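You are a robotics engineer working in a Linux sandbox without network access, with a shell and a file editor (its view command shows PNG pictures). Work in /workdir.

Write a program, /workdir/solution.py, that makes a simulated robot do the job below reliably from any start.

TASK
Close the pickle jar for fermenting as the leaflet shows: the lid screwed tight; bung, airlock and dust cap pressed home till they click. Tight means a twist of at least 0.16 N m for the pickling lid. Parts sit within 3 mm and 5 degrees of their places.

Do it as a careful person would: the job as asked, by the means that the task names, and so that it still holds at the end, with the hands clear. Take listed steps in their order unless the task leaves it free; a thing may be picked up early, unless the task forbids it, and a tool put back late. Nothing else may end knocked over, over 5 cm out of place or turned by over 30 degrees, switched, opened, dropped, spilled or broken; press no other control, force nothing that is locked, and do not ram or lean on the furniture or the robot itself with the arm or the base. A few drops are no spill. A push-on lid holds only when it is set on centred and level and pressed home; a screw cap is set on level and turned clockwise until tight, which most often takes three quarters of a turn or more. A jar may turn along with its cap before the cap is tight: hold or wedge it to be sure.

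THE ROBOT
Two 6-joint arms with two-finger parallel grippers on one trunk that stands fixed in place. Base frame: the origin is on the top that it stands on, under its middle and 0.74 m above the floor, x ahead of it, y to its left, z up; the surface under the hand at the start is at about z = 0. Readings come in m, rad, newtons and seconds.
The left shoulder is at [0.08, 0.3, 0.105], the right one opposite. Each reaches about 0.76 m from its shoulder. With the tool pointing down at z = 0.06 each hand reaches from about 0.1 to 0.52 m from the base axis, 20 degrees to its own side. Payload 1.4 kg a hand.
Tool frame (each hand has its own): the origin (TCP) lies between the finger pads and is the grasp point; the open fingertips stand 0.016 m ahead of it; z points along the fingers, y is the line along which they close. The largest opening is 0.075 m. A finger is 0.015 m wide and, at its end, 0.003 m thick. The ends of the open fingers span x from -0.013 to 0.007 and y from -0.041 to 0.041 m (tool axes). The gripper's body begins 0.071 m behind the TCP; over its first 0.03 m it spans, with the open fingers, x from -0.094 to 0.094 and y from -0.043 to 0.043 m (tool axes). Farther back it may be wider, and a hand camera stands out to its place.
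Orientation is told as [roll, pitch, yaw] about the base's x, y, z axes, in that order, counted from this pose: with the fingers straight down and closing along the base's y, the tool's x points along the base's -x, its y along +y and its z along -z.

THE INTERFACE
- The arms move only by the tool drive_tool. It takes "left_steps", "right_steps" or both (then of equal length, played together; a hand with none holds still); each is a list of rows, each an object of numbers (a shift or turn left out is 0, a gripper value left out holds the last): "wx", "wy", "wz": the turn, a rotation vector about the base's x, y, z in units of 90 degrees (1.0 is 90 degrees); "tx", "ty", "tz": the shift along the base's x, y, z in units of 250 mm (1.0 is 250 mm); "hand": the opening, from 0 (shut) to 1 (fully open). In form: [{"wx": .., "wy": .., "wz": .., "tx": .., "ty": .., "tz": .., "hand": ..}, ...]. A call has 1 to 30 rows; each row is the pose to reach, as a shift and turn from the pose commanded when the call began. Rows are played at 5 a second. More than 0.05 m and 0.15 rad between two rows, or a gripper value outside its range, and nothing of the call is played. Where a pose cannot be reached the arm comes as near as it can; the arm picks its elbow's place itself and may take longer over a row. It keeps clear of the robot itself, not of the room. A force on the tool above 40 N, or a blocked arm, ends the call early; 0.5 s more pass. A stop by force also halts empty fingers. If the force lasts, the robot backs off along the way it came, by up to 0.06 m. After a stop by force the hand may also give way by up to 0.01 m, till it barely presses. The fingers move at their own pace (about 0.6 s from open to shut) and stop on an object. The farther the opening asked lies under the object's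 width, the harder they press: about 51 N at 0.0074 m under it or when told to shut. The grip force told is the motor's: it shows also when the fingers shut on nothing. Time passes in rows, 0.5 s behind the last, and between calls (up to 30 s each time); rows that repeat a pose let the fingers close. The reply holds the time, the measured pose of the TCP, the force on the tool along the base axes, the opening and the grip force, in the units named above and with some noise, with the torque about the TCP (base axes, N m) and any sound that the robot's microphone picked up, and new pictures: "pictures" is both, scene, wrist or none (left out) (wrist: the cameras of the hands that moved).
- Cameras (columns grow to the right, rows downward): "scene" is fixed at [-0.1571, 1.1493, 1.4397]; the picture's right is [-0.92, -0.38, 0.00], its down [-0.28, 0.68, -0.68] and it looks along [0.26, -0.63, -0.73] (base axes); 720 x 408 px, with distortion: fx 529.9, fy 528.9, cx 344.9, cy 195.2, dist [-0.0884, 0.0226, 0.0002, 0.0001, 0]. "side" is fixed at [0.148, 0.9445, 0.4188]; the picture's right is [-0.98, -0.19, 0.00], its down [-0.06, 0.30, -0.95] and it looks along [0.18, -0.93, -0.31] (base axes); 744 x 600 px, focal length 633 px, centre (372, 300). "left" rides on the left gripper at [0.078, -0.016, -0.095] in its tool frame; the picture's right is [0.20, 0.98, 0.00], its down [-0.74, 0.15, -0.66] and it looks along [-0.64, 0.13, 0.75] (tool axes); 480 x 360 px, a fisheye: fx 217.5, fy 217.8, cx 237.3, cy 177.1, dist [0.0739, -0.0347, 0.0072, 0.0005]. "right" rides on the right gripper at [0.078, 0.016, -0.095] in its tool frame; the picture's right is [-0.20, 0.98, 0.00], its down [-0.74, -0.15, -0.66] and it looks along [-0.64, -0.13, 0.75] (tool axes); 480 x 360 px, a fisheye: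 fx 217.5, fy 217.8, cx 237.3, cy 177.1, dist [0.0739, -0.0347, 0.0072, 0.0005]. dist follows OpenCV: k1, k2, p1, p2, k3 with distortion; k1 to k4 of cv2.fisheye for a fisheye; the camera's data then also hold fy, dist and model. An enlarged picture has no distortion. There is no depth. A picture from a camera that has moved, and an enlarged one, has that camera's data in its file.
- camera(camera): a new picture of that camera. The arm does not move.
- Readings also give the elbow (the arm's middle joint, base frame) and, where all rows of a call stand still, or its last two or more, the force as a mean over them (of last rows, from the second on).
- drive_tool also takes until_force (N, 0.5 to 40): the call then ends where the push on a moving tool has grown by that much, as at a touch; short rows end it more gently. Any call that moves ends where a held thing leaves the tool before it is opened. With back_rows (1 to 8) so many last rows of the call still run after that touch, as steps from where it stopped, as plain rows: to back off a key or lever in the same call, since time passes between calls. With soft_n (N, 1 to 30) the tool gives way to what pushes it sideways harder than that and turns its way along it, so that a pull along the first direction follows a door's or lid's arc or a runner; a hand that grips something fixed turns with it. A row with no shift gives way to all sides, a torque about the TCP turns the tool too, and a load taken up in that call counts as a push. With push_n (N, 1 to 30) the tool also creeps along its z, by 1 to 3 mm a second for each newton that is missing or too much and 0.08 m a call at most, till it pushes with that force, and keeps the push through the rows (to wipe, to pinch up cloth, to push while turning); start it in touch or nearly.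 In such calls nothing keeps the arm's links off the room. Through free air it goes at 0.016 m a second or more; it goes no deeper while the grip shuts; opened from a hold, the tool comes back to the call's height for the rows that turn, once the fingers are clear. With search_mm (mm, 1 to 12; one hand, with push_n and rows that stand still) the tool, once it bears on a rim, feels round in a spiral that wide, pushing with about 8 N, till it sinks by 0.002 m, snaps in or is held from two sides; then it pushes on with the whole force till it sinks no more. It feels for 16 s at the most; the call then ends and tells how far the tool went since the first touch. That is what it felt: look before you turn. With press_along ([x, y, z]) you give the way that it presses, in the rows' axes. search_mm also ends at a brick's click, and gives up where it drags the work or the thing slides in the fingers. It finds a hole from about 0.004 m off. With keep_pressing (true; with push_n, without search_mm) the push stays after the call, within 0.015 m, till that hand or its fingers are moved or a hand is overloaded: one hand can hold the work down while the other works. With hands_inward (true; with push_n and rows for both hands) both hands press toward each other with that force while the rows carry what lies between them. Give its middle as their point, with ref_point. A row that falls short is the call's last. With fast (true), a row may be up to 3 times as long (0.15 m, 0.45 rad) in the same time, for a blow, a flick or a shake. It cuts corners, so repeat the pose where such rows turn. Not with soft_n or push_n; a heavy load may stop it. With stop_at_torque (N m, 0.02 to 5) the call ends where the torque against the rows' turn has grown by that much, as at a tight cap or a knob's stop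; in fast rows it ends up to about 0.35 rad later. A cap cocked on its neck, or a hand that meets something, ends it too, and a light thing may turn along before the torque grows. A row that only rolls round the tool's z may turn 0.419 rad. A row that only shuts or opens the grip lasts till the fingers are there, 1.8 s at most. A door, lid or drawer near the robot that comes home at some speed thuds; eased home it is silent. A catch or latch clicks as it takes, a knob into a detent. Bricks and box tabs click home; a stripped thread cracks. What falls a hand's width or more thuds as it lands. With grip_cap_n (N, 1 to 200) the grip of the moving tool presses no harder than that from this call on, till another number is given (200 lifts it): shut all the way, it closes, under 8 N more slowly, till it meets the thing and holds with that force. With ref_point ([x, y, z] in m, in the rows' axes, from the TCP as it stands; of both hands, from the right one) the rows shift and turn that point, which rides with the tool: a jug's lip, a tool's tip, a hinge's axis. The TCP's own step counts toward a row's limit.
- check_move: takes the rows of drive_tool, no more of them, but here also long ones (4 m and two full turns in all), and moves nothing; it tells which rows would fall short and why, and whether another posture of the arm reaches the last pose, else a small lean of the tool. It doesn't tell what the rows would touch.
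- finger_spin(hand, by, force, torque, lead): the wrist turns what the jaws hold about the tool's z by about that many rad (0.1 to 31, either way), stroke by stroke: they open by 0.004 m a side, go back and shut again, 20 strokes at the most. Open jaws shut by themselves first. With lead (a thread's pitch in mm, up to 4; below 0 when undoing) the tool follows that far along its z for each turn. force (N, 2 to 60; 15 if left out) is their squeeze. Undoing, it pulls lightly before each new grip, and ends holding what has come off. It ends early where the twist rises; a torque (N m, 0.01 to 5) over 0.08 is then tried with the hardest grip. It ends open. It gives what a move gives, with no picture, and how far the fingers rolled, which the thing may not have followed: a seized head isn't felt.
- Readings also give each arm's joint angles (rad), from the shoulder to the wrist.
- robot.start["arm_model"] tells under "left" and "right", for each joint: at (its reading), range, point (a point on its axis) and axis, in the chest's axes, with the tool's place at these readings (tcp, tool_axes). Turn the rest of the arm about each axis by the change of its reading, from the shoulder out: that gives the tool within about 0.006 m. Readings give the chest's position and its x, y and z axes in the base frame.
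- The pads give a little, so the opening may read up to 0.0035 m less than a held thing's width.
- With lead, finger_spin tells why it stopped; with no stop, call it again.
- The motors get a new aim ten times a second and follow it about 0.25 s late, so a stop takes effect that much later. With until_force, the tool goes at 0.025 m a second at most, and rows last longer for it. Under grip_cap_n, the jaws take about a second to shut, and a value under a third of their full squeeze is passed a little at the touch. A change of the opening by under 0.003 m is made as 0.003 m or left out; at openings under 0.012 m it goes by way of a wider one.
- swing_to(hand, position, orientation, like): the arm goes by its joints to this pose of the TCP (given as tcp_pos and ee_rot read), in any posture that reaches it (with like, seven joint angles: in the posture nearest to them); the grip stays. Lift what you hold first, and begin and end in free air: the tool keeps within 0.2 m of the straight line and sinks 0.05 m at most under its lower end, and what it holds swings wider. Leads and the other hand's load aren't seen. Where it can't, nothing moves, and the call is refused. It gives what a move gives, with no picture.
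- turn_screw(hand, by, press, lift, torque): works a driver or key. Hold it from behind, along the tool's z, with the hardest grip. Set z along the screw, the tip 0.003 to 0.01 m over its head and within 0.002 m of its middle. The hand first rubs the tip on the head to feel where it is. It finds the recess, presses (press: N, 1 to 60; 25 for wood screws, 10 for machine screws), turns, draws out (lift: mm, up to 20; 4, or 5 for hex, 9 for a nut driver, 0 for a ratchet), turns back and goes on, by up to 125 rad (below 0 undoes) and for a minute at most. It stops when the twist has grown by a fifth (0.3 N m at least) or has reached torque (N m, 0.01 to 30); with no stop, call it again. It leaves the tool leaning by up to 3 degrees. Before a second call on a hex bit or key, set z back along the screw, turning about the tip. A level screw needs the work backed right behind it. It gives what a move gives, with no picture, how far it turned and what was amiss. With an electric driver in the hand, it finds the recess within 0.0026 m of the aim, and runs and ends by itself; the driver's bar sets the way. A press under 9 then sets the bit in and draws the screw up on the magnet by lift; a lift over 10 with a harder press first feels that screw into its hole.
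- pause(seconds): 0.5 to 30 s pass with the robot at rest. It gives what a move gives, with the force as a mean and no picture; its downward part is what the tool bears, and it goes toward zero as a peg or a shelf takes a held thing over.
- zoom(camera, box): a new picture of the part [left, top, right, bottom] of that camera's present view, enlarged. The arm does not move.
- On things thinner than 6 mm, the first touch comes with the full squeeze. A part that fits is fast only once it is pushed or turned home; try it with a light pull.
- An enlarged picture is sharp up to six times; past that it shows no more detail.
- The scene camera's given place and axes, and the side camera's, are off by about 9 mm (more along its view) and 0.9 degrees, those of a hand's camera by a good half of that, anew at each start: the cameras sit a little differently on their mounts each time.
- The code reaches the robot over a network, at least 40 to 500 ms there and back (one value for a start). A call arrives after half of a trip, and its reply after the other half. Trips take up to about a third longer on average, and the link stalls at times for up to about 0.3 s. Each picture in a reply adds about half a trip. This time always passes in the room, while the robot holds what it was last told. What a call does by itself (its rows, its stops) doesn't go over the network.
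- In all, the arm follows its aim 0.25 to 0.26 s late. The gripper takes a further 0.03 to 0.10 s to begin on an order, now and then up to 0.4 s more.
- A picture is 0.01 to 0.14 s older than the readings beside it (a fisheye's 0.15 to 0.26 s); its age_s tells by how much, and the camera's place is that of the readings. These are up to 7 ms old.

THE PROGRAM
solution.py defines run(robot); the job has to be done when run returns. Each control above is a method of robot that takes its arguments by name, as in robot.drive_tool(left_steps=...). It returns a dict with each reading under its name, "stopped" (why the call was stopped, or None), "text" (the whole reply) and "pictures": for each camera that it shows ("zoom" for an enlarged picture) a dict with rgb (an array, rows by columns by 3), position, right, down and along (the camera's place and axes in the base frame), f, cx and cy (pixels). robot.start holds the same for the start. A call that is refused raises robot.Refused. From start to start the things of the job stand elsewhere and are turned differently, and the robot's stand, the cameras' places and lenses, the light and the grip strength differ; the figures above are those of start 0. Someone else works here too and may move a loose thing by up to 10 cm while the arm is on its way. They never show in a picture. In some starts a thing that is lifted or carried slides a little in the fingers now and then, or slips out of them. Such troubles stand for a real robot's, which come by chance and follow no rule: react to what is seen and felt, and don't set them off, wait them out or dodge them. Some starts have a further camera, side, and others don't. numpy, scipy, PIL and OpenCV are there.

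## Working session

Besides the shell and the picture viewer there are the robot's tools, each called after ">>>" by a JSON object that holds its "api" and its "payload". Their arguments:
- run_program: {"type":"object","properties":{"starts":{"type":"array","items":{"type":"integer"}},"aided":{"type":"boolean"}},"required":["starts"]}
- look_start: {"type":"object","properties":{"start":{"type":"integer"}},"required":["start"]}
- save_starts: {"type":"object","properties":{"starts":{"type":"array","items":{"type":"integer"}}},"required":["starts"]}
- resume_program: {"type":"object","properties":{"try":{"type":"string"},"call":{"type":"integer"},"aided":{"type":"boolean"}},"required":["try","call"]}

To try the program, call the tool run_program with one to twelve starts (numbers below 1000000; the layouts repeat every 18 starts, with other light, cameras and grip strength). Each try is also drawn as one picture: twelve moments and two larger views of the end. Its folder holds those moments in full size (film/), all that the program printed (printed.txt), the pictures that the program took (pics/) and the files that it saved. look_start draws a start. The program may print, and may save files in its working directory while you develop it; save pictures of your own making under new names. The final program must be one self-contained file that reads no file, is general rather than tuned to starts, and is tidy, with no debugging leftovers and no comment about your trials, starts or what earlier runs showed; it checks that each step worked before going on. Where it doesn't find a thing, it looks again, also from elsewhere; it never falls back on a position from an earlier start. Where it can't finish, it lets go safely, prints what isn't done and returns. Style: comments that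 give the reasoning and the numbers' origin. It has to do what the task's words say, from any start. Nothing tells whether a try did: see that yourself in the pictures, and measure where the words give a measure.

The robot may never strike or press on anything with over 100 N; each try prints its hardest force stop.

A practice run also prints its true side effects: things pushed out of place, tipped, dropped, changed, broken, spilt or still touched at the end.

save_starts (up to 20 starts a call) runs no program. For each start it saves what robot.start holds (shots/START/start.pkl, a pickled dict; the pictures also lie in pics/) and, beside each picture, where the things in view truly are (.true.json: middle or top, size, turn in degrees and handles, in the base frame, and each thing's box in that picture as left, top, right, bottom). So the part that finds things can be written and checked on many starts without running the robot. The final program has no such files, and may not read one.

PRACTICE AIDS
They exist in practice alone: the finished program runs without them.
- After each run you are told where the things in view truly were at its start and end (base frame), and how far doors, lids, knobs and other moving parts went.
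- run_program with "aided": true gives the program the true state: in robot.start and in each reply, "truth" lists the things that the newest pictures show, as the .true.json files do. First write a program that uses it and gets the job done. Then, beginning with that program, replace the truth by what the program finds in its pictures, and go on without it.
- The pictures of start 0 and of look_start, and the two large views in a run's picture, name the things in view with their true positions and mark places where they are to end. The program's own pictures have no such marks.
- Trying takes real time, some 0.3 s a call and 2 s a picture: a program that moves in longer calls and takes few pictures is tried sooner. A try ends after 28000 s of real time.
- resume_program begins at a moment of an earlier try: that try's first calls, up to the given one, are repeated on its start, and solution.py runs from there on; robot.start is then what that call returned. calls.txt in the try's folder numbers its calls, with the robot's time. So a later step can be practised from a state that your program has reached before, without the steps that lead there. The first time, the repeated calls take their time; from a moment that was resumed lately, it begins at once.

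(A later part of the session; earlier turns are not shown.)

```bash
cd /workdir && cat src/e_arm.py
```

```text
# --------------------------------------------------------------------------------------
# One arm with its gripper and camera
# --------------------------------------------------------------------------------------

class Failed(Exception):
    """A step didn't work; the message says how."""


class Dropped(Failed):
    """The part has left the fingers."""


WIDEST = 0.076      # the opening that "hand": 1 stands for
PINCH = MM * np.array([1, 0, 11])       # the middle of the fingertips, in tool axes
# How far each joint's aim has to lie ahead for one N m (rad), measured by pressing on the closed jar.
GIVE = np.array([0.008, 0.0035, 0.006, 0.075, 0.075, 0.075])


def backed_off(tool, height):
    """Straight up; or along the fingers if they point back, since above them there may be the arm's own shoulder."""
    return tool.shifted(height * (UP if lean_of(tool.R) > 0 else tool.axis / tool.axis[2]))


class Ear:
    """Counts the push fits that have yet to click. One that pops out again is due anew."""

    def __init__(self):
        self.due = 0

    def listen(self, reply):
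        for sound in re.findall("snap|pop", reply.get("heard") or ""):
            self.due = self.due + 1 if sound == "pop" else max(self.due - 1, 0)


class Arm:
    def __init__(self, robot, side, ear):
        self.robot, self.side, self.ear = robot, side, ear
        self.kinematics = Kinematics(robot.start["arm_model"][side], robot.start["chest position"])
        self.take(robot.start)
        self.aim = self.read                # the commanded pose, from which rows count
        self.lag = np.zeros(6)              # the shift and turn by which the readings trail it
        self.offsets = np.zeros(6)          # true less read joint angles, as far as they are known
        self.doubt = np.diag((DEG * np.array([0.1, 1.0, 1.0, 2.5, 1.0, 3.0])) ** 2)     # their covariance
        self.levelled_at = self.q
        self.lens = View(robot.start["pictures"][side])
        self.told_mount = self.mount = self.read.inverse() @ self.lens.told
        self.part = self.held = None        # what the fingers hold, and its pose in tool axes
        self.closed_to = 0.0                # the opening at which they took it
        self.other = None
        # At rest the hand is out to its own side, above the tallest part.
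        self.rest = self.stretched(np.sign(self.kinematics.base[1]) * 35 * DEG, 0.25, 0.19, 15 * DEG)

    def stretched(self, bearing, reach, height, lean):
        foot = self.kinematics.base * [1, 1, 0]
        return Pose(foot + reach * rot_z(bearing)[:, 0] + height * UP, tool_axes(bearing, lean))

    def take(self, reply):
        def get(name):
            return np.array(reply[f"{self.side}_{name}"], float)

        self.read = Pose(get("tcp_pos"), Rotation.from_euler("xyz", get("ee_rot")).as_matrix() @ TOOL_DOWN)
        self.force = get("mean force" if f"{self.side}_mean force" in reply else "force")
        self.moment, self.opening = get("moment"), float(get("opening"))

    @property
    def q(self):
        return self.kinematics.joints(self.read) + self.offsets

    @property
    def tool(self):
        """Where the tool truly is."""
        return self.kinematics.tool(self.q)

    @property
    def camera(self):
        return self.tool @ self.mount

    def bearing(self, point):
        return np.arctan2(*(point - self.kinematics.base)[1::-1])

    def reading_for(self, tool):
        return self.kinematics.tool(self.kinematics.joints(tool) - self.offsets)

    def spare(self, q):
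        return self.kinematics.spare(q - self.offsets)

    def level(self, fit, height):
        """A Kalman step on the offsets, from the fit of a thing that is upright at a known height."""
        q, standing = self.q, self.mount @ fit.pose

        def errors(change):
            pose = self.kinematics.tool(q + change) @ standing
            return np.r_[pose.axis[:2], pose.p[2] - height]

        # Sag and play change with the posture: by about half a degree from the table to the jar.
        self.doubt += np.diag([0, 0.1, 0.1, 1, 1, 1]) * DEG ** 2 * (0.01 + 0.3 * np.abs(q - self.levelled_at).max())
        slope = np.column_stack([(errors(1e-4 * e) - errors(0)) / 1e-4 for e in np.eye(6)])
        tilt = np.hypot(0.25 * DEG, 1.5 * fit.wobble)
        noise = np.diag([tilt, tilt, 2 * MM + 0.007 * np.linalg.norm(fit.pose.p)]) ** 2
        trust = np.linalg.inv(slope @ self.doubt @ slope.T + noise)
        trust *= min(1, 16 / (errors(0) @ trust @ errors(0)))       # over four sigmas off, it is rather a bad fit
        gain = self.doubt @ slope.T @ trust
        self.offsets, self.doubt = self.offsets - gain @ errors(0), self.doubt - gain @ slope @ self.doubt
        self.levelled_at = q

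    # Looking

    def picture(self, reply, key):
        self.ear.listen(reply)
        view = View(reply["pictures"][key], self.lens.table)
        self.read = view.told @ self.told_mount.inverse()       # the arm may have settled since its last reply
        return view

    def glance(self):
        return self.picture(self.robot.camera(camera=self.side), self.side)

    def look(self, points, margin):
        """An enlarged picture that takes in `points` (tool axes) and `margin` metres around them."""
        points = self.mount.local(points)
        pixels = self.lens.project(points)
        low, high = np.clip([pixels.min(axis=0), pixels.max(axis=0)], 0, self.lens.size)
        half = (high - low).max() / 2 + margin * self.lens.focal[0] / np.linalg.norm(points, axis=1).mean()
        half = np.clip(half, 40, 150)       # from sixfold to the widest that a flat picture shows well
        centre = np.clip((low + high) / 2, half, self.lens.size - half)
        return self.picture(self.robot.zoom(camera=self.side, box=np.r_[centre - half, centre + half].tolist()), "zoom")

    def screens(self):
        """What the hand puts in front of its own camera."""
        tool = self.mount.inverse()
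        return [(Fingers(self.opening), tool)] + ([(self.part, tool @ self.held)] if self.part else [])

    def calibrate(self):
        """Finds where the camera truly sits, from how it sees the open fingers."""
        fingers, guess = Fingers(self.opening), self.told_mount.inverse()
        view = self.look(MM * np.array(box([7], (-45, 45), (-25, 16))), 12 * MM)
        start = slide(view, fingers, guess, within=18 * MM, depths=np.linspace(0.87, 1.13, 11))
        fit = fit_edges(view, fingers, guess, shift=6 * MM, tilt=0.6 * DEG, spin=0.6 * DEG, start=start)
        self.mount = fit.pose.inverse()
        note('mount', self.side, fit.support, (self.mount.p - self.told_mount.p) / MM); show(view, [(fingers, fit.pose, ())], 'mount')  #D
        return fit.support > 0.6

    # Moving

    def rows(self, poses, opening=None):
        """Poses, as they are to be read, in the form that the robot takes."""
        rows = []
        for pose in poses:
            step = np.r_[(pose.p - self.aim.p) / 0.25, rotvec_of(pose.R @ self.aim.R.T) / (np.pi / 2)]
            rows.append(dict(zip(("tx", "ty", "tz", "wx", "wy", "wz"), step.tolist())))
            if opening is not None:
                rows[-1]["hand"] = float(np.clip(opening / WIDEST, 0, 1))
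        return {f"{self.side}_steps": rows}

    def drive(self, poses, opening=None, **options):
        """Plays poses as rows. Returns why the robot stopped early, or None."""
        for first in range(0, len(poses), 30):
            batch = poses[first:first + 30]
            reply = self.robot.drive_tool(**self.rows(batch, opening), **options)
            self.take(reply)
            self.ear.listen(reply)
            stopped = reply["stopped"] or next((key for key in reply if "out of reach" in key), None)
            self.aim = self.read if stopped else batch[-1]
            note('      lag', (self.aim.p - self.read.p) @ rot_z(self.bearing(self.read.p)) / MM, rotvec_of(self.aim.R @ self.read.R.T) @ rot_z(self.bearing(self.read.p)) / DEG)  #D
            if self.part and self.opening < self.closed_to - 5 * MM:
                name, self.part = self.part.name, None
                raise Dropped(f"the {name} slipped out of the fingers")
            if stopped:
                return stopped
        return None

    def line(self, goal, step=20 * MM, settle=1, **options):
        """A straight move to a commanded pose, `step` a row, and `settle` rows to come to rest."""
        shift, turn = goal.p - self.aim.p, rotvec_of(goal.R @ self.aim.R.T)
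        count = int(max(np.linalg.norm(shift) / step, np.linalg.norm(turn) / 0.08)) + 1
        shares = np.r_[np.arange(1, count + 1) / count, np.ones(settle)]
        return self.drive([Pose(self.aim.p + shift * k, rot_of(turn * k) @ self.aim.R) for k in shares], **options)

    def reach(self, tool, **options):
        """Brings the tool to a pose, aiming beyond it by as much as the soft joints have lately fallen short."""
        goal = self.reading_for(tool)
        stopped = self.line(Pose(goal.p + self.lag[:3], rot_of(self.lag[3:]) @ goal.R), **options)
        if not stopped:
            self.learn_lag()
        return stopped

    def learn_lag(self):
        lag = np.r_[self.aim.p - self.read.p, rotvec_of(self.aim.R @ self.read.R.T)]
        most = np.repeat([3.5 * MM, DEG], 3)       # more than this comes from touching something
        self.lag += 0.6 * (np.clip(lag, -most, most) - self.lag)

    def rise(self, by):
        return self.reach(self.tool.shifted(by * UP), step=10 * MM)

    def grip(self, opening, force=200):
        self.drive([self.aim] * 3, opening, grip_cap_n=force)

    def push(self, force):
        """Moves the aim so that the fingertips come near to pressing the held part straight down with `force`.

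        The wrist is ten times softer than the arm, so an aim that only goes down pushes along the
        hand, sideways by half as much again. Hence each joint gets the lead that its own torque needs.
        The grip is only as firm as the push needs: then the part can swivel between the pads, and
        the hand can't lever the bung out, which takes about 0.3 N m.
        """
        wanted = force * np.r_[UP, np.cross(self.tool.R @ PINCH, UP)]
        torque = self.kinematics.jacobian(self.q).T @ (np.r_[self.force, self.moment] - wanted)
        goal = self.kinematics.tool(self.kinematics.joints(self.aim) + 0.8 * GIVE * torque)
        squeeze = 4 + 1.3 * max(abs(force), 0.7 * self.force[2])
        return self.line(goal, step=4 * MM, settle=4, opening=0, grip_cap_n=float(squeeze))

    # Keeping clear

    def spheres(self, q, opening=None):
        """The hand with its wrist, the forearm, and the upper arm with the base."""
        shoulder, elbow, wrist, tool = self.kinematics.links(q)
        hand = hand_spheres(self.side, self.opening if opening is None else opening)
        if self.part and opening is None:
            hand = np.vstack([hand, self.part.spheres(self.held)])
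        motors = np.c_[wrist.out([[0.07, 0, -0.07], [0, 0, -0.01]]), [0.048, 0.048]]
        base = self.kinematics.base
        return (np.vstack([np.c_[tool.out(hand[:, :3]), hand[:, 3]], motors]), sphere_chain(elbow, wrist.p, 0.048, 6),
                np.vstack([sphere_chain(shoulder, elbow, 0.045, 6), sphere_chain(base * [1, 1, 0], base, 0.05, 3)]))

    def clearance(self, obstacles, opening=None):
        """A function of the joint angles: the least gap to the obstacles, the table and the robot itself.

        With `opening` it is for a grasp to come: the other arm rests, and the fingertips may come down to the table.
        """
        other = self.other
        robot = np.vstack([MAST_SPHERES, *other.spheres(other.kinematics.joints(other.rest) if opening else other.q)])
        tips = np.flatnonzero(hand_spheres(self.side, 0)[:, 2] > -15 * MM) if opening else []

        def gap(q):
            hand, fore, upper = self.spheres(q, opening)
            moving = np.vstack([hand, fore, upper[2:6]])
            # The table's height and the arm's own links are known better than the rest, hence some grace.
            return min(np.delete(hand[:, 2] - hand[:, 3], tips).min() + 0.005,
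                       sphere_gaps(hand, upper).min() + 0.015, sphere_gaps(moving, robot).min(),
                       *((thing.distance(moving[:, :3]) - moving[:, 3]).min() for thing in obstacles))

        return gap

    def room_at_base(self, tool):
        """How far the gripper's body stays outside the zone in which the robot may refuse a pose as too near its base."""
        return np.linalg.norm((tool.out(PALM_SPHERES[-3, :3]) - self.kinematics.base)[:2]) - 0.21

    def is_allowed(self, tool):
        """Asks the robot whether it would go to a low pose, and to one a little nearer to its base."""
        if self.room_at_base(tool) > 0.02:
            return True
        bearing = self.bearing(tool.p)
        nearer = tool.shifted(rot_z(bearing) @ [-7 * MM, 0, -3 * MM])
        stops = [self.aim, self.stretched(bearing, 0.3, 0.225, 22 * DEG),
                 *map(self.reading_for, (backed_off(tool, 0.07), nearer))]
        qs = [self.kinematics.joints(pose) for pose in stops]
        poses = [self.kinematics.tool(q) for a, b in zip(qs, qs[1:]) for q in np.linspace(a, b, 9)[1:]]
        short = self.robot.check_move(**self.rows(poses))["text"].split("(")[0]
        note('allowed?', self.side, round(self.room_at_base(tool) / MM), round(lean_of(tool.R) / DEG), short[-40:])  #D
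        return all(int(row) < 16 for row in re.findall(r"\d+", short))        # from row 16 on it closes in

    def between(self, a, b):
        """Joint angles from a to b, close enough together to be rows: 0.04 m and 0.13 rad."""
        count = 1
        while True:
            qs = np.linspace(a, b, count + 1)
            tools = [self.kinematics.tool(q) for q in qs]
            worst = max(max(np.linalg.norm(u.p - v.p) / 0.04, np.linalg.norm(rotvec_of(u.R @ v.R.T)) / 0.13)
                        for u, v in zip(tools, tools[1:]))
            if worst <= 1:
                return list(qs[1:])
            count = int(np.ceil(count * worst))

    def way_to(self, end, obstacles, first):
        """Joint angles to pass on the way to `end`. Try 0 is the direct way, later ones have random way points."""
        start, gap = self.kinematics.joints(self.aim) + self.offsets, self.clearance(obstacles)
        ends = [(q, gap(q) - 2 * MM) for q in (start, end)]

        def clear(q, margin):       # the margin may shrink towards the ends to what they have themselves
            return gap(q) > min(margin, *(least + 0.03 * np.abs(q - at).max() for at, least in ends))

        random = np.random.default_rng(first)
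        raised = np.array([0, -0.25, -0.1, -0.3, 0, 0])
        ways = {}
        for attempt in range(first, 900):
            if 0 in ways or attempt > 40 + min(ways, default=attempt):      # a few more tries may give a shorter way
                break
            shares = np.linspace(0, 1, 2 + min(attempt, 1 + attempt % 2))[1:-1, None]
            via = start + (end - start) * shares + min(attempt / 60, 1.5) * (
                raised + 0.3 * random.normal(size=(len(shares), 6)))
            stops = [start, *np.clip(via, *(self.kinematics.limits + [0.12, -0.12]).T), end]
            if any(self.spare(q) < 0 for q in stops[1:-1]):
                continue
            path = [q for a, b in zip(stops, stops[1:]) for q in np.linspace(a, b, 3 + int(np.abs(b - a).max() / 0.05))]
            if all(clear(q, 0.04 - attempt * 3e-5) for q in random.permutation(path)):
                ways[attempt] = [q for a, b in zip(stops, stops[1:]) for q in self.between(a, b)]
        note('travel', {k: len(w) for k, w in ways.items()}, [round(e[1], 3) for e in ends])  #D
        if not ways:
            raise Failed(f"the {self.side} arm finds no clear way")
        return min(ways.values(), key=len)

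    def travel(self, tool, obstacles, opening=None):
        """Goes to a far pose by the joints. If something stops it, it tries a higher way."""
        for first in (0, 60, 90):
            way = self.way_to(self.kinematics.joints(tool), obstacles, first)
            self.drive([self.kinematics.tool(q - self.offsets) for q in way + way[-1:] * 2], opening)
            if np.linalg.norm(self.tool.p - tool.p) < 0.025:
                self.lag[:] = 0
                return self.learn_lag()
        raise Failed(f"the {self.side} arm is blocked")
```

```bash
cd /workdir && cat src/g_table.py src/h_plan.py
```

```text
# --------------------------------------------------------------------------------------
# What is known of the table, and looking for what isn't
# --------------------------------------------------------------------------------------

JAR = Jar()
# The spare block's place is only roughly known, so it is taken as 5 mm larger than it is.
MODELS = {**PARTS, "jar": JAR, "block": Solid("wood", box((-45, 45), (-45, 45), (0, 31)))}
SEEN = 0.55     # least support of a fit that is taken as true: right ones have 0.65 to 0.95, wrong ones 0.4


def stood_up(pose, about):
    return pose.turned(rot_between(pose.axis, UP), pose.out(about))


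def apart(a, b):
    return np.linalg.norm((a.p - b.p)[:2])


class Table:
    def __init__(self, arms):
        self.arms = arms
        self.places = {}        # the jar, the block and the loose parts: pose of the foot
        self.fitted = {}        # the parts that are in place: pose of the foot in the jar's axes
        self.tumbled = set()    # the parts that have fallen or been moved, and so may lie any way up
        self.barred = []        # arms with poses in which they didn't get the part
        self.leaflet = None
        self.looks = []         # the wide pictures so far, each with its arm and read joint angles

    def obstacles(self, but=()):
        posts = []
        for name, place in self.places.items():
            if name == "block":
                posts.append(Post(place.p, 0.005, 0.028, (0.04, 0.04)))
            elif name not in ("jar", *but):
                middle, points = place.out(PARTS[name].middle), PARTS[name].outline(place)
                posts.append(Post(middle, np.linalg.norm((points - middle)[..., :2], axis=-1).max(), points[..., 2].max()))
        if "jar" not in self.places:        # it may be anywhere in front of the robot
            posts.append(Post([0.55, 0], 0, Jar.RIM_HEIGHT, (0.3, 1.0)))
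        elif "jar" not in but:              # neck, body, tray, the tray's tabs, and what is on the jar
            at = self.places["jar"].p
            posts += [Post(at, 0.042, Jar.RIM_HEIGHT), Post(at, 0.015, 0.135, (0.031, 0.031)),
                      Post(at, 0, 0.04, (0.059, 0.059)), Post(at, 0, 0.012, (0.013, 0.082))]
            posts += [Post(at, PARTS[name].radius, pose.p[2] + PARTS[name].height) for name, pose in self.fitted.items()]
        return posts + [self.leaflet] * bool(self.leaflet)

    def can_lie(self, part, place):
        """A part rests on the table or on something low, and not within the leaflet, where its drawing puts it."""
        inside = self.leaflet and self.leaflet.distance(place.out([part.middle]))[0] < -15 * MM
        return -20 * MM < part.span(place)[0] < 55 * MM and not inside

    def measure(self, arm, name, guess, within, tilt=5 * DEG):
        """A close look at a thing on the table. Notes its place and tells whether it was there."""
        model, tumbled = MODELS[name], name in self.tumbled
        outline = SHAPES[name].outline(arm.tool.inverse() @ guess).reshape(-1, 3)
        view = arm.look(outline, within + (0.02 if name == "jar" else 0.005))
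        start, screens = arm.camera.inverse() @ guess, arm.screens()
        spin = 5 * DEG if name == "jar" else 1e-4
        if tumbled and within > 10 * MM:
            fit = find_tumbled(view, model, start, screens, within, UP @ arm.camera.R)
        else:
            fit = find(view, model, start, screens, within, tilt, spin)
        if fit.support < 0.7:       # its neighbours may hide some of it
            screens += [(MODELS[other], arm.camera.inverse() @ place) for other, place in self.places.items()
                        if other != name and apart(place, guess) < 0.15]
            partly = find(view, model, fit.pose if tumbled else start, screens, within, tilt, spin)
            if partly.support > fit.support and partly.count * partly.support > 0.7 * fit.count * fit.support:
                fit = partly
        seen = arm.camera @ fit.pose
        standing = seen.tilt < 6 * DEG and abs(seen.p[2]) < 15 * MM if tumbled else seen.tilt < 2 * tilt + 3 * DEG
        lying = tumbled and self.can_lie(model, seen) and has_colour(view, model, fit.pose, screens)
        there = fit.support > SEEN and (standing or lying)
        if there and standing:
            arm.level(fit, 0.0)
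            self.places[name] = stood_up(arm.camera @ fit.pose, model.middle)
        elif there:
            self.places[name] = seen
        note('measure', name, 'sup', fit.support, fit.count, 'wob', fit.wobble / DEG, 'moved', (seen.p - guess.p) / MM, 'axis', seen.axis[:2] / DEG, 'err', err(name, arm.camera @ fit.pose), 'off', arm.offsets / DEG, f'TUMBLED {seen.tilt / DEG:.0f} {tr(name)}' if tumbled else '', '' if there else 'NOT THERE'); show(view, [(model, fit.pose, screens)], name, arm=arm, start=(start.p, start.R), within=within)  #D
        return there

    def take_in(self, arm, view, wanted=(), least=0.45):
        """Learns from a wide picture where the wanted things are, and whether others have been moved."""
        self.looks.append((view, arm, arm.q - arm.offsets))
        for name in ("jar", *PARTS, "block"):
            if name not in (*wanted, *self.places, "block"):
                continue
            known, middle = self.places.get(name), SHAPES[name].middle
            for score, place in spot(view, arm.camera, name)[:2]:
                distance = np.linalg.norm(place.p - arm.camera.p)
                if name in wanted and not known:
                    likely = score > least * (0.55 if name in self.tumbled else 1)      # lying, it has another outline
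                    if likely and distance < 0.62 and self.measure(arm, name, place, 0.1 * distance):
                        if name in self.tumbled:        # how it lies is surer in a picture that it fills
                            self.measure(arm, name, self.places[name], 12 * MM)
                        break
                elif name != "jar" and score > (0.72 if name == "block" else 0.8) and distance < 0.42:
                    note('update', name, score, distance, 'was', name in self.places and err(name, self.places[name]), 'now', err(name, place))  #D
                    self.places[name] = known.shifted((place.p - known.out(middle)) * [1, 1, 0]) if name in self.tumbled else place
                    break

    def find_leaflet(self):
        self.leaflet = spot_leaflet([(view, arm.kinematics.tool(q + arm.offsets) @ arm.mount)
                                     for view, arm, q in self.looks]) or self.leaflet

    def lookouts(self):
        """Hand poses above the jar's height. With the wrist rolled, the camera sees the arm's own foot."""
        for arm, bearing, (reach, roll) in itertools.product(
                self.arms, np.arange(-90, 91, 15) * DEG, [(0.2, 0), (0.3, 0), (0.26, -50), (0.26, 50), (0.26, -100), (0.26, 100)]):
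            q = arm.kinematics.joints(arm.stretched(bearing, reach, 0.225, 22 * DEG))
            yield arm, q + [0, 0, 0, 0, 0, roll * DEG]

    def in_sight(self, arm, q, cells):
        """How well the arm's camera would see each of these points of the table, from 0 to 1."""
        camera = arm.kinematics.tool(q) @ arm.mount
        distance = np.linalg.norm(cells - camera.p, axis=1)
        quality = arm.lens.shows(arm.lens.project(camera.local(cells)), 35) * np.clip((0.62 - distance) / 0.2, 0, 1)
        spheres = np.vstack([*arm.spheres(q), *arm.other.spheres(arm.other.q), MAST_SPHERES]) - [*camera.p, 0]
        away = np.linalg.norm(spheres[:, :3], axis=1)
        along = unit(cells - camera.p) @ spheres[:, :3].T
        behind = (along > 0.05) & (along < distance[:, None]) & (away ** 2 - along ** 2 < (spheres[:, 3] + 0.08 * away) ** 2)
        quality *= ~behind.any(axis=1)
        if "jar" in self.places:
            jar = Post(self.places["jar"].p, 0.07, Jar.RIM_HEIGHT)
            for share in np.linspace(0, 0.6, 7):
                quality *= jar.distance(cells + share * (camera.p - cells)) > 0
        return quality

    def search(self, wanted, near=None):
        """Looks from one place after another, always at the most of what is unseen, till all are found."""
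        x, y = np.mgrid[0:0.68:0.035, -0.75:0.75:0.035]
        cells = np.c_[x.ravel(), y.ravel(), 0 * x.ravel()]
        unseen = np.ones(len(cells)) if near is None else 0.02 + np.exp(-((cells - near) ** 2).sum(axis=1) / 0.15 ** 2)
        unseen *= np.exp(-((cells[:, 0] - 0.35) / 0.35) ** 2 - (cells[:, 1] / 0.55) ** 2)        # likelier in front
        if self.leaflet:
            unseen *= self.leaflet.distance(cells) > 0
        lookouts = list(self.lookouts())
        for least in np.geomspace(0.45, 0.1, 20):       # in time, ever poorer blobs get a close look
            if all(name in self.places for name in wanted):
                return
            gaps = {arm: arm.clearance(self.obstacles()) for arm in self.arms}
            sights = [self.in_sight(arm, q, cells) * (gaps[arm](q) > 0.035) for arm, q in lookouts]
            best = np.argmax(sights @ unseen)
            arm, q = lookouts.pop(best)
            unseen *= 1 - 0.85 * sights[best]
            arm.travel(arm.kinematics.tool(q), self.obstacles(), WIDEST)
            self.take_in(arm, arm.glance(), wanted, least)
        missing = [name for name in wanted if name not in self.places]
        if missing:
            raise Failed(f"the {' and the '.join(missing)} can't be found")
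# --------------------------------------------------------------------------------------
# Which hand takes a part, and how
# --------------------------------------------------------------------------------------

class Handling:
    """How a part is taken and where it goes. Lengths are given in mm, angles in degrees.

    pinch, width: how far above its foot the fingertips take it, and its width there
    entry, rest, seat: the height of its foot where it can first touch what it goes on, where it
        is let go or the pressing begins, and when it is home
    leans: the least, best and most that the hand may lean; the wrist can't point straight down
        at the jar's height, and with too much lean the fingers don't pass the jar's mouth
    short: how far above its rest the way down is aimed; under 0 for those that have to touch
    squeeze: the grip in N while it is carried; light for thin parts and for rubber, which would lose its shape
    above: how far above the entry it arrives, which is more than the jar's height can be misjudged;
        the hand goes back there to check its work
    """

    def __init__(self, pinch, width, entry, rest, seat, leans, short=0, squeeze=200, above=20):
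        self.pinch, self.width, self.entry, self.rest, self.seat = MM * np.array([pinch, width, entry, rest, seat])
        self.leans, self.short, self.squeeze = leans, short * MM, squeeze
        self.opening = min(self.width + 24 * MM, WIDEST)
        self.arrival = self.entry + above * MM


HANDLING = {
    "disc": Handling(27, 14, 163, 121.5, 120, (12, 24, 44), 7),
    "weight": Handling(20, 42, 163, 126, 125, (12, 22, 32), 7),
    "lid": Handling(31, 48, 164, 155, 149, (28, 34, 44), -2),
    "ring": Handling(9.5, 58, 191, 168.5, 167, (16, 28, 44), 0, 25),
    "bung": Handling(25, 33, 191, 178.5, 177, (16, 26, 44), -2, 16),       # any lower, the fingers land on the knob
    "airlock": Handling(62, 36, 203, 186, 183, (20, 30, 60), -2),
    "bell": Handling(30, 24, 259, 240, 213, (24, 34, 48), 0, 25, 45),      # the fingers don't fit into the cup
    "cap": Handling(9.5, 44, 259, 252, 249, (24, 32, 48), -2),
}


def pinching(point, axes):
    return Pose(point - axes @ PINCH, axes)


class Stance:
    """An arm's pose at a part on the table: its score, the tool's pose and the part's."""

    def __init__(self, score, arm=None, tool=None, place=None):
        self.score, self.arm, self.tool, self.place = score, arm, tool, place

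    def following(self, place):
        """The tool's pose if the part is found a little elsewhere; its turn about its own axis doesn't matter."""
        return self.tool.turned(rot_between(self.place.axis, place.axis), self.place.p).shifted(place.p - self.place.p)


class Planner:
    """Scores ways to take one part. From 1 up a way is comfortable, under 0 impossible.

    All parts are round, so the hand may come from any side; only its lean against the part's axis
    stays the same from the table to the jar. Where no arm can do both, the part is first set down
    nearer. A fallen part is stood up likewise: taken leaning one way, and set down leaning the other.
    """

    TWISTS = sorted(range(-170, 181, 10), key=abs)

    def __init__(self, table, name):
        self.table, self.part, self.how = table, PARTS[name], HANDLING[name]
        self.others = table.obstacles(but=[name])
        self.on_table = {arm: arm.clearance(self.others, self.how.opening) for arm in table.arms}
        self.at_jar = {arm: arm.clearance(table.obstacles(but=["jar"]), self.how.opening) for arm in table.arms}
        self.place = table.places[name]
        if self.part.span(self.place)[0] < 15 * MM:
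            self.place = self.lowered(self.place)
        self.fallen = self.place.tilt > 45 * DEG
        self.refused = []       # arms with poses that the robot won't take
        self.grace = 0.0        # how far the hand may reach into the room that is kept around things
        self.pinch = min(self.how.pinch, self.part.height - 9 * MM) if self.fallen else self.how.pinch

    def lowered(self, place):
        return place.shifted(-self.part.span(place)[0] * UP)

    def ease(self, arm, gap, tools):
        """Counted in 0.12 rad to the joints' limits and 20 mm of room."""
        qs = [arm.kinematics.joints(tool) for tool in tools]
        joints = min(1.4, *(arm.spare(q) / 0.12 for q in qs))
        return joints - 1 if joints < 0 else min(joints, *((gap(q) + self.grace) / 0.02 for q in qs))

    def ease_on_table(self, arm, tool):
        if any(arm is other and apart(tool, pose) < 25 * MM and np.linalg.norm(rotvec_of(tool.R.T @ pose.R)) < 9 * DEG
               for other, pose in self.table.barred + self.refused):
            return -1
        tools = [backed_off(tool, height) for height in (0, 0.035, 0.075)]
        ease = min(self.ease(arm, self.on_table[arm], tools), 1.2 * np.exp(arm.room_at_base(tool) / 0.06))
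        sight = np.linspace(tool.out(arm.mount.p), tool.out(PINCH) * [1, 1, 0.3], 12)
        return 0.45 if ease > 0.45 and any(thing.distance(sight).min() < 0 for thing in self.others) else ease

    def stance(self, arm, lean, place, pinch, outward=0.0):
        """The best side to come from, with the fingers closing level; straight from the shoulder is preferred."""
        best, point = Stance(-np.inf), place.out(pinch * UP)
        bearing, tipped = arm.bearing(point), rot_between(UP, place.axis)
        for twist in self.TWISTS:
            axes = tipped @ tool_axes(bearing + twist * DEG, lean * DEG)
            liking = 1 - abs(heading_of(rot_z(-bearing) @ axes)) / 12 - abs(axes[2, 1])
            if best.score < 1.4 * liking and abs(axes[2, 1]) < 0.2 and axes[2, 2] < -0.35:
                tool = pinching(point + outward * axes[:, ::2] @ (rot_z(bearing)[:, 0] @ axes[:, ::2]), axes)
                best = max(best, Stance(self.ease_on_table(arm, tool) * liking, arm, tool, place), key=lambda s: s.score)
        return best

    def ease_at_jar(self, arm, lean):
        jar, how = self.table.places["jar"].p, self.how
        stops = [(how.arrival, 0), (how.rest, 0)] + [(how.seat, -STROKE), (how.rest, STROKE)] * (self.part.name == "lid")
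        return self.ease(arm, self.at_jar[arm], [
            pinching(jar + (z + how.pinch) * UP, tool_axes(arm.bearing(jar) + twist, lean * DEG)) for z, twist in stops])

    def landing(self, lean, tilt):
        """How to set the part down upright (tilt 0) or on its side (90 or -90), if it is held at this lean.

        Returns a score and the hand's lean. The camera or the fingers' backs meet the table beyond
        a lean that grows with the height; the part has to tip the rest of the way by itself.
        """
        radius, height = self.part.radius, self.part.height
        sole = self.part.profile[1, 0]
        tips_back = np.arctan2(*((0.4 * height, radius) if tilt else (sole, 0.6 * height))) / DEG
        raised = (radius if tilt else self.pinch) / MM
        wanted = (lean - tilt + 180) % 360 - 180
        possible = np.clip(wanted, -23 - 0.45 * raised, 42 + 0.36 * raised)
        return 1 - abs(wanted - possible) / tips_back, possible, wanted - possible + tilt

    def free_points(self, arm):
        """Points between the shoulders, where there is sure to be table, and how well each suits the part and this arm."""
        points = np.array(box(np.arange(0.17, 0.5, 0.04), np.arange(-0.3, 0.31, 0.04), [0.0]))
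        foot_plates = [Post(each.kinematics.base, 0, 0.1, (0.04, 0.1)) for each in self.table.arms]
        size = np.hypot(self.part.radius, self.part.height / 2 * self.fallen)
        room = np.min([thing.distance(points + 0.005 * UP) for thing in self.others + foot_plates], axis=0) - size
        reach = np.linalg.norm((points - arm.kinematics.base)[:, :2], axis=1)
        return points, np.clip(room / 0.05, 0, 1) * (1 - np.abs(reach - 0.32))

    def relay(self, takes, second, to_beat):
        """The best way to set the part down where it can be taken better: a score and two stances."""
        # Setting a part down costs little, but the airlock has to balance on its stem again.
        worth = 0.05 if self.part.name == "airlock" and not self.fallen else 0.4
        ways = [(worth * (0.3 if tilt else 1) * min(take.score, 1) * self.landing(lean, tilt)[0], take, lean, tilt)
                for (_, lean), take in takes.items() if take.score > 0 for tilt in ((0, 90, -90) if self.fallen else [0])]
        ways = sorted((way for way in ways if way[0] > 0), key=lambda way: 1e-5 * abs(way[2] - self.how.leans[1]) - way[0])
        points, appeal = self.free_points(second[0])
        best = (to_beat, None, None)
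        for most, take, lean, tilt in [way for way in ways if not way[3]][:4] + [way for way in ways if way[3]][:4]:
            _, hand, turned = self.landing(lean, tilt)
            for index in np.argsort(-appeal):
                score, spot = most * appeal[index], ORIGIN.shifted(points[index])
                if score < 1.25 * best[0] + 1e-4:
                    break
                if tilt:        # it is laid so that the same hand can then stand it up
                    put = then = self.stance(take.arm, 8 - 0.4 * tilt, spot, self.part.radius)
                else:
                    put, then = self.stance(take.arm, hand, spot, self.pinch), self.stance(*second, spot, self.how.pinch)
                if min(put.score, then.score) > 0:
                    heading = heading_of(put.tool.R)
                    place = self.lowered(spot.turned(rot_z(heading) @ rot_y(turned * DEG), spot.out(self.pinch * UP)))
                    tool = pinching(place.out(self.pinch * UP), tool_axes(heading, hand * DEG))
                    score *= min(self.ease_on_table(take.arm, tool) / 0.5, then.score / 0.5, 1)
                    if score > best[0]:
                        best = (score, take, Stance(score, take.arm, tool, place))
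        return best

    def best_way(self, outward):
        least, best, most = self.how.leans
        flanged = self.part.radius > 0.6 * self.how.width       # a stem or knob can only be had from above
        takes = {way: self.stance(*way, self.place, self.pinch, outward)
                 for way in itertools.product(self.table.arms, range(-28, 61, 4) if flanged else range(-180, 180, 4))}
        fits = {way: self.ease_at_jar(*way) for way in takes if least <= way[1] <= most}

        def liking(way):
            return 1 - 0.012 * abs(way[1] - best)

        direct = max(fits, key=lambda way: min(fits[way], takes[way].score) * liking(way))
        ease = -1 if outward or self.pinch != self.how.pinch else min(fits[direct], takes[direct].score)
        score, take, put = self.relay(takes, max(fits, key=lambda way: fits[way] * liking(way)), max(ease, 0))
        if not take and ease < -0.1:        # the spheres are about 2 mm fatter than the hand
            return None
        t_ = take or takes[direct]; note('PLAN', self.part.name, score, t_.arm.side, 'lean', round(lean_of(t_.tool.R) / DEG), 'twist', round((heading_of(t_.tool.R) - t_.arm.bearing(t_.tool.p)) / DEG), 'direct', ease, *(('via', put.place.p / MM, 'tilt', put.place.tilt / DEG, 'lean', lean_of(put.tool.R) / DEG) if put else ()))  #D
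        return take or takes[direct], put

    def choose(self):
        """The stance in which to take the part, and the one in which to set it down (None for the jar)."""
        # Right by the arm's base the pads' corners have to do, and in a crowd the hand may have to brush a neighbour.
        for self.grace, outward in itertools.product((0, 6 * MM, 12 * MM), (0, 7 * MM)):
            self.refused = []
            while way := self.best_way(outward):
                refused = [(stance.arm, stance.tool) for stance in way if stance and not stance.arm.is_allowed(stance.tool)]
                if not refused:
                    return way
                self.refused += refused
        raise Failed(f"no hand can get at the {self.part.name}")
```

```bash
cd /workdir && sed -n 1,230p src/i_job.py
```

```text
# --------------------------------------------------------------------------------------
# The job
# --------------------------------------------------------------------------------------

STROKE = 40 * DEG       # the hand turns the lid from this far on one side to this far on the other
CLICKING = ("bung", "airlock", "cap")
ON_AXIS = ("lid", *CLICKING)        # what these fit into centres them
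IN_BRINE = ("disc", "weight")       # nothing guides these to the middle
GENTLY = {"step": 4 * MM, "until_force": 8}     # for moves that should touch nothing


class Job:
    def __init__(self, robot):
        self.robot, self.ear = robot, Ear()
        self.arms = [Arm(robot, side, self.ear) for side in HANDS]
        self.arms[0].other, self.arms[1].other = self.arms[::-1]
        self.table = Table(self.arms)
        self.tight = False      # whether the lid's twist has stopped the hand

    @property
    def jar(self):
        return self.table.places["jar"]

    def park(self, arm):
        if np.linalg.norm(arm.tool.p - arm.rest.p) > 0.03 or angle_between(arm.tool.R[:, 0], arm.rest.R[:, 0]) > 0.3:
            arm.travel(arm.rest, self.table.obstacles())

    def survey(self):
        wanted = ("jar", *PARTS)
        for arm in self.arms:
            calibrated = arm.calibrate()
            self.table.take_in(arm, arm.lens, wanted)
            # Straight up first: the jar or the leaflet may be right beside the hand.
            bearing = arm.bearing(arm.tool.p)
            reach = min(np.linalg.norm((arm.tool.p - arm.kinematics.base)[:2]), 0.3)
            arm.reach(arm.stretched(bearing, reach, 0.225, 22 * DEG))
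            if not (calibrated or arm.calibrate()):
                raise Failed(f"the {arm.side} camera doesn't make out its own fingers")
        self.table.find_leaflet()
        self.table.search(wanted)
        self.table.find_leaflet()
        note('SURVEY', {n: err(n, p) for n, p in self.table.places.items()}, leaflet_err(self.table.leaflet))  #D

    # Taking a part from the table

    def look_again(self, arm, name, near):
        self.table.places.pop(name, None)
        self.table.tumbled.add(name)
        self.table.take_in(arm, arm.glance(), [name])
        self.table.search([name], near * [1, 1, 0])

    def pick(self, name, stance):
        """Closes in on a part, look by look, and lifts it. False if things have changed and need a new plan."""
        table, arm, part = self.table, stance.arm, PARTS[name]
        # From this far above the grasp on, the fingertips pass over the part.
        clear = part.span(stance.place)[1] + 8 * MM - stance.tool.out(PINCH)[2]

        def over(height):
            return backed_off(stance.following(table.places[name]), height)

        def ease():
            planner = Planner(table, name)
            return planner.ease_on_table(arm, stance.following(planner.place))

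        self.park(arm.other)
        hover, planned_ease = over(clear + 0.05), ease()
        arm.travel(hover, table.obstacles(), HANDLING[name].opening)
        table.take_in(arm, arm.glance())
        there, blocked = table.measure(arm, name, table.places[name], 25 * MM), None
        if there and (apart(stance.place, table.places[name]) > 0.03 or ease() < min(0.4, planned_ease - 0.15)
                      or angle_between(stance.place.axis, table.places[name].axis) > 8 * DEG):
            return False
        for height in (clear + 8 * MM, 4 * MM):
            if there and not blocked:
                blocked = arm.reach(over(height), **GENTLY)
                there = table.measure(arm, name, table.places[name], 7 * MM, 3 * DEG)
        if there and not blocked:
            for _ in range(3):
                if np.linalg.norm(arm.tool.p - over(0).p) > 1.3 * MM:
                    arm.reach(over(0), step=3 * MM)
            there = self.close_on(arm, name, table.places[name])
        arm.reach(hover, step=12 * MM)
        if arm.part:
            del table.places[name]
            self.check_hold(arm)
            return True
        table.barred.append((arm, over(0)))
        if not there:
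            self.look_again(arm, name, stance.place.p)
        return False

    @staticmethod
    def close_on(arm, name, place, squeeze=None):
        how = HANDLING[name]
        arm.grip(0, squeeze or how.squeeze)
        if abs(arm.opening + 1.5 * MM - how.width) > 4 * MM:        # the pads give about 1.5 mm
            arm.grip(how.opening)
            return False
        arm.part, arm.held, arm.closed_to = PARTS[name], arm.tool.inverse() @ place, arm.opening
        return True

    @staticmethod
    def let_go(arm, by=8 * MM):
        arm.part = None
        arm.grip(arm.opening + by)

    def check_hold(self, arm, view=None, screens=()):
        """Measures how the part sits in the fingers now; it may have slid."""
        own = view is None  #D
        # Over the jar its outline is less plain, and depth can be traded for tilt: a change has to be clearly better.
        doubt = 0.08 if view else -0.02
        view = view or arm.look(arm.part.outline(arm.held).reshape(-1, 3), 14 * MM)
        guess, screens = arm.mount.inverse() @ arm.held, [arm.screens()[0], *screens]
        model = arm.part
        if model.name == "bung":        # the grip makes it 2 % narrower, which would pass for 3 mm of distance
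            strain = arm.held.R.T @ np.diag([1.003, 0.978, 1.003]) @ arm.held.R
            model = Group([(model, Pose(np.zeros(3), strain))], model.middle)
        fit = fit_edges(view, model, guess, screens, 2, 0.05 * MM, 0.05 * DEG)
        for enough, within, tilt, gain in ((0.88 - doubt, 3 * MM, 3 * DEG, 0), (0.65, 16 * MM, 12 * DEG, 0.12)):
            if fit.support < enough:
                moved = find(view, model, guess, screens, within, tilt)
                fit = moved if moved.merit > fit.merit + doubt + gain else fit
        arm.held = arm.mount @ fit.pose
        note('held', arm.part.name, 'sup', fit.support, fit.count, 'wob', fit.wobble / DEG, 'moved', (fit.pose.out(arm.part.middle) - guess.out(arm.part.middle)) @ arm.mount.R.T / MM, angle_between(fit.pose.axis, guess.axis) / DEG, 'pinch', (np.hypot(*arm.held.local(PINCH)[:2]) / MM).round(1), arm.held.local(PINCH)[2] / MM, tr(arm.part.name)); Dev.item = (arm.part, fit.pose, screens)  #D
        if own: show(view, [Dev.item], arm.part.name + '_held', arm=arm)  #D

    @staticmethod
    def holding(arm, foot, heading, axis=UP):
        """The tool's pose that has the held part's foot here and its axis so."""
        axes = rot_z(heading - heading_of(arm.tool.R)) @ arm.tool.R
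        axes = rot_between(axes @ arm.held.axis, axis) @ axes
        return Pose(foot - axes @ arm.held.p, axes)

    def set_down(self, stance):
        arm, part = stance.arm, stance.arm.part

        def over(height):
            return self.holding(arm, stance.place.p + height * UP, heading_of(stance.tool.R), stance.place.axis)

        arm.travel(over(0.04), self.table.obstacles())
        self.check_hold(arm)
        arm.reach(over(12 * MM), **GENTLY)
        arm.reach(over(-12 * MM), step=1.5 * MM, until_force=4)
        self.table.places[part.name] = arm.tool @ arm.held
        note('SET DOWN', (arm.tool @ arm.held).p / MM, (arm.tool @ arm.held).axis / DEG)  #D
        self.let_go(arm, 20 * MM)
        arm.rise(part.span(stance.place)[1] + 0.05 - stance.tool.out(PINCH)[2])
        self.table.tumbled.add(part.name)
        if not self.table.measure(arm, part.name, self.table.places[part.name], 20 * MM):
            self.look_again(arm, part.name, stance.place.p)

    # Fitting a part to the jar

    def on_jar(self, arm, but=()):
        """The fitted parts as screens."""
        jar = arm.camera.inverse() @ self.jar
        hidden = (*IN_BRINE, "bell") if "lid" in self.table.fitted else ()
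        return [(PARTS[name], jar @ pose) for name, pose in self.table.fitted.items() if name not in (*but, *hidden)]

    def compare(self, arm, within=5 * MM, tilt=2 * DEG, also=None):
        """One picture of the jar and the held part, so that the arm's errors cancel between them.

        `also` is a part that is loose on the jar, as (model, pose). Returns the picture.
        """
        fitted = self.table.fitted
        marks = [name for name in ON_AXIS if name in fitted]
        model = Group([(PARTS[name], fitted[name]) for name in marks], 0.18 * UP) if marks else JAR
        points = self.jar.out(MM * np.array(box((-33, 33), (-33, 33), (149, 191) if marks else (80, 163))))
        part, place = also or (arm.part, arm.tool @ arm.held)
        view = arm.look(arm.tool.local(np.vstack([points, *part.outline(place)])), within + 4 * MM)
        # Once it is in the jar, the dark weight hardly shows against the pickles.
        if arm.part and not (part.name == "weight" and self.jar.local(place.p)[2] < Jar.RIM_HEIGHT - 10 * MM):
            self.check_hold(arm, view, self.on_jar(arm))
        screens = arm.screens() + self.on_jar(arm, marks) + [(part, arm.camera.inverse() @ place)] * bool(also)
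        guess = arm.camera.inverse() @ self.jar
        fit = find(view, model, guess, screens, within, tilt, 1e-4 if marks else tilt)
        if fit.support < SEEN:
            fit = max(fit, find(view, model, guess, screens, 35 * MM, 6 * DEG, 1e-4 if marks else tilt), key=lambda f: f.support)
        show(view, [(model, fit.pose, screens)] + [Dev.item] * bool(arm.part), part.name + '_jar', arm=arm)  #D
        note('jar sup', fit.support, fit.count, 'wob', fit.wobble / DEG, 'moved', arm.camera.R @ (fit.pose.out(model.middle) - guess.out(model.middle)) / MM, 'axis', (arm.camera @ fit.pose).axis[:2] / DEG, 'err', err('jar', self.jar), 'off', arm.offsets / DEG)  #D
        if fit.support < 0.8 * SEEN:
            raise Failed("the jar can't be made out")
        arm.level(fit, 0.0)
        self.table.places["jar"] = stood_up(arm.camera @ fit.pose, model.middle)
        if arm.part: h = arm.tool @ arm.held; note('   REL', (h.out(arm.part.middle) - self.jar.p) / MM, 'foot', (h.p - self.jar.p) / MM, 'axis', h.axis[:2] / DEG, tr(arm.part.name))  #D
        return view

    def carry_to_jar(self, arm):
        how = HANDLING[arm.part.name]
        arm.travel(self.holding(arm, self.jar.p * [1, 1, 0] + how.arrival * UP, arm.bearing(self.jar.p)), self.table.obstacles())
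        self.compare(arm, 22 * MM, 5 * DEG)

    def steer(self, arm, point, looks=1, force=5):
        """Brings the held part's foot to a point in the jar's axes, look by look."""
        for _ in range(looks):
            goal = self.holding(arm, self.jar.out(point), arm.bearing(self.jar.p))
            stopped = arm.reach(goal, step=2.5 * MM, until_force=force)
            self.compare(arm)
            miss = (arm.tool @ arm.held).p - self.jar.out(point)
            if stopped or np.linalg.norm(miss * [1, 1, 0.5]) < 1.1 * MM:      # the snuggest fit has 1.9 mm of play
                break

    def insert(self, arm):
        """Centres the held part and lowers it till it rests. If it meets a rim, it is lifted and centred anew."""
        name, how = arm.part.name, HANDLING[arm.part.name]
        centre = self.table.fitted["disc"].p * [1, 1, 0] if name == "weight" else np.zeros(3)      # on the disc's stem

        def foot():
            return self.jar.local((arm.tool @ arm.held).p)

        def is_down(to):
            return foot()[2] < to + 3 * MM and np.linalg.norm(foot()[:2]) < 8 * MM

        for force in (5, 6, 8, 10):     # the joints' friction may have caused the stop
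            if not is_down(how.rest):
                if foot()[2] < how.entry + 5 * MM:
                    note('JAM', foot() / MM)  #D
                    arm.rise(how.entry + 8 * MM - foot()[2])
                self.steer(arm, centre + (how.entry + 10 * MM) * UP, force=force + 3)
                self.steer(arm, centre + (how.entry + 4 * MM) * UP, 4, force + 3)
                keep(self, name + '_over')  #D
                self.steer(arm, centre + (how.rest + how.short) * UP, force=force)
            if name in IN_BRINE and is_down(how.rest + how.short):
                self.steer(arm, how.rest * UP, 5, force)
            if is_down(how.rest):
                return
        raise Failed(f"the {name} doesn't go in")

    def press(self, arm):
        """Pushes straight down, harder and harder, till all has clicked. Push fits take up to 24 N."""
```

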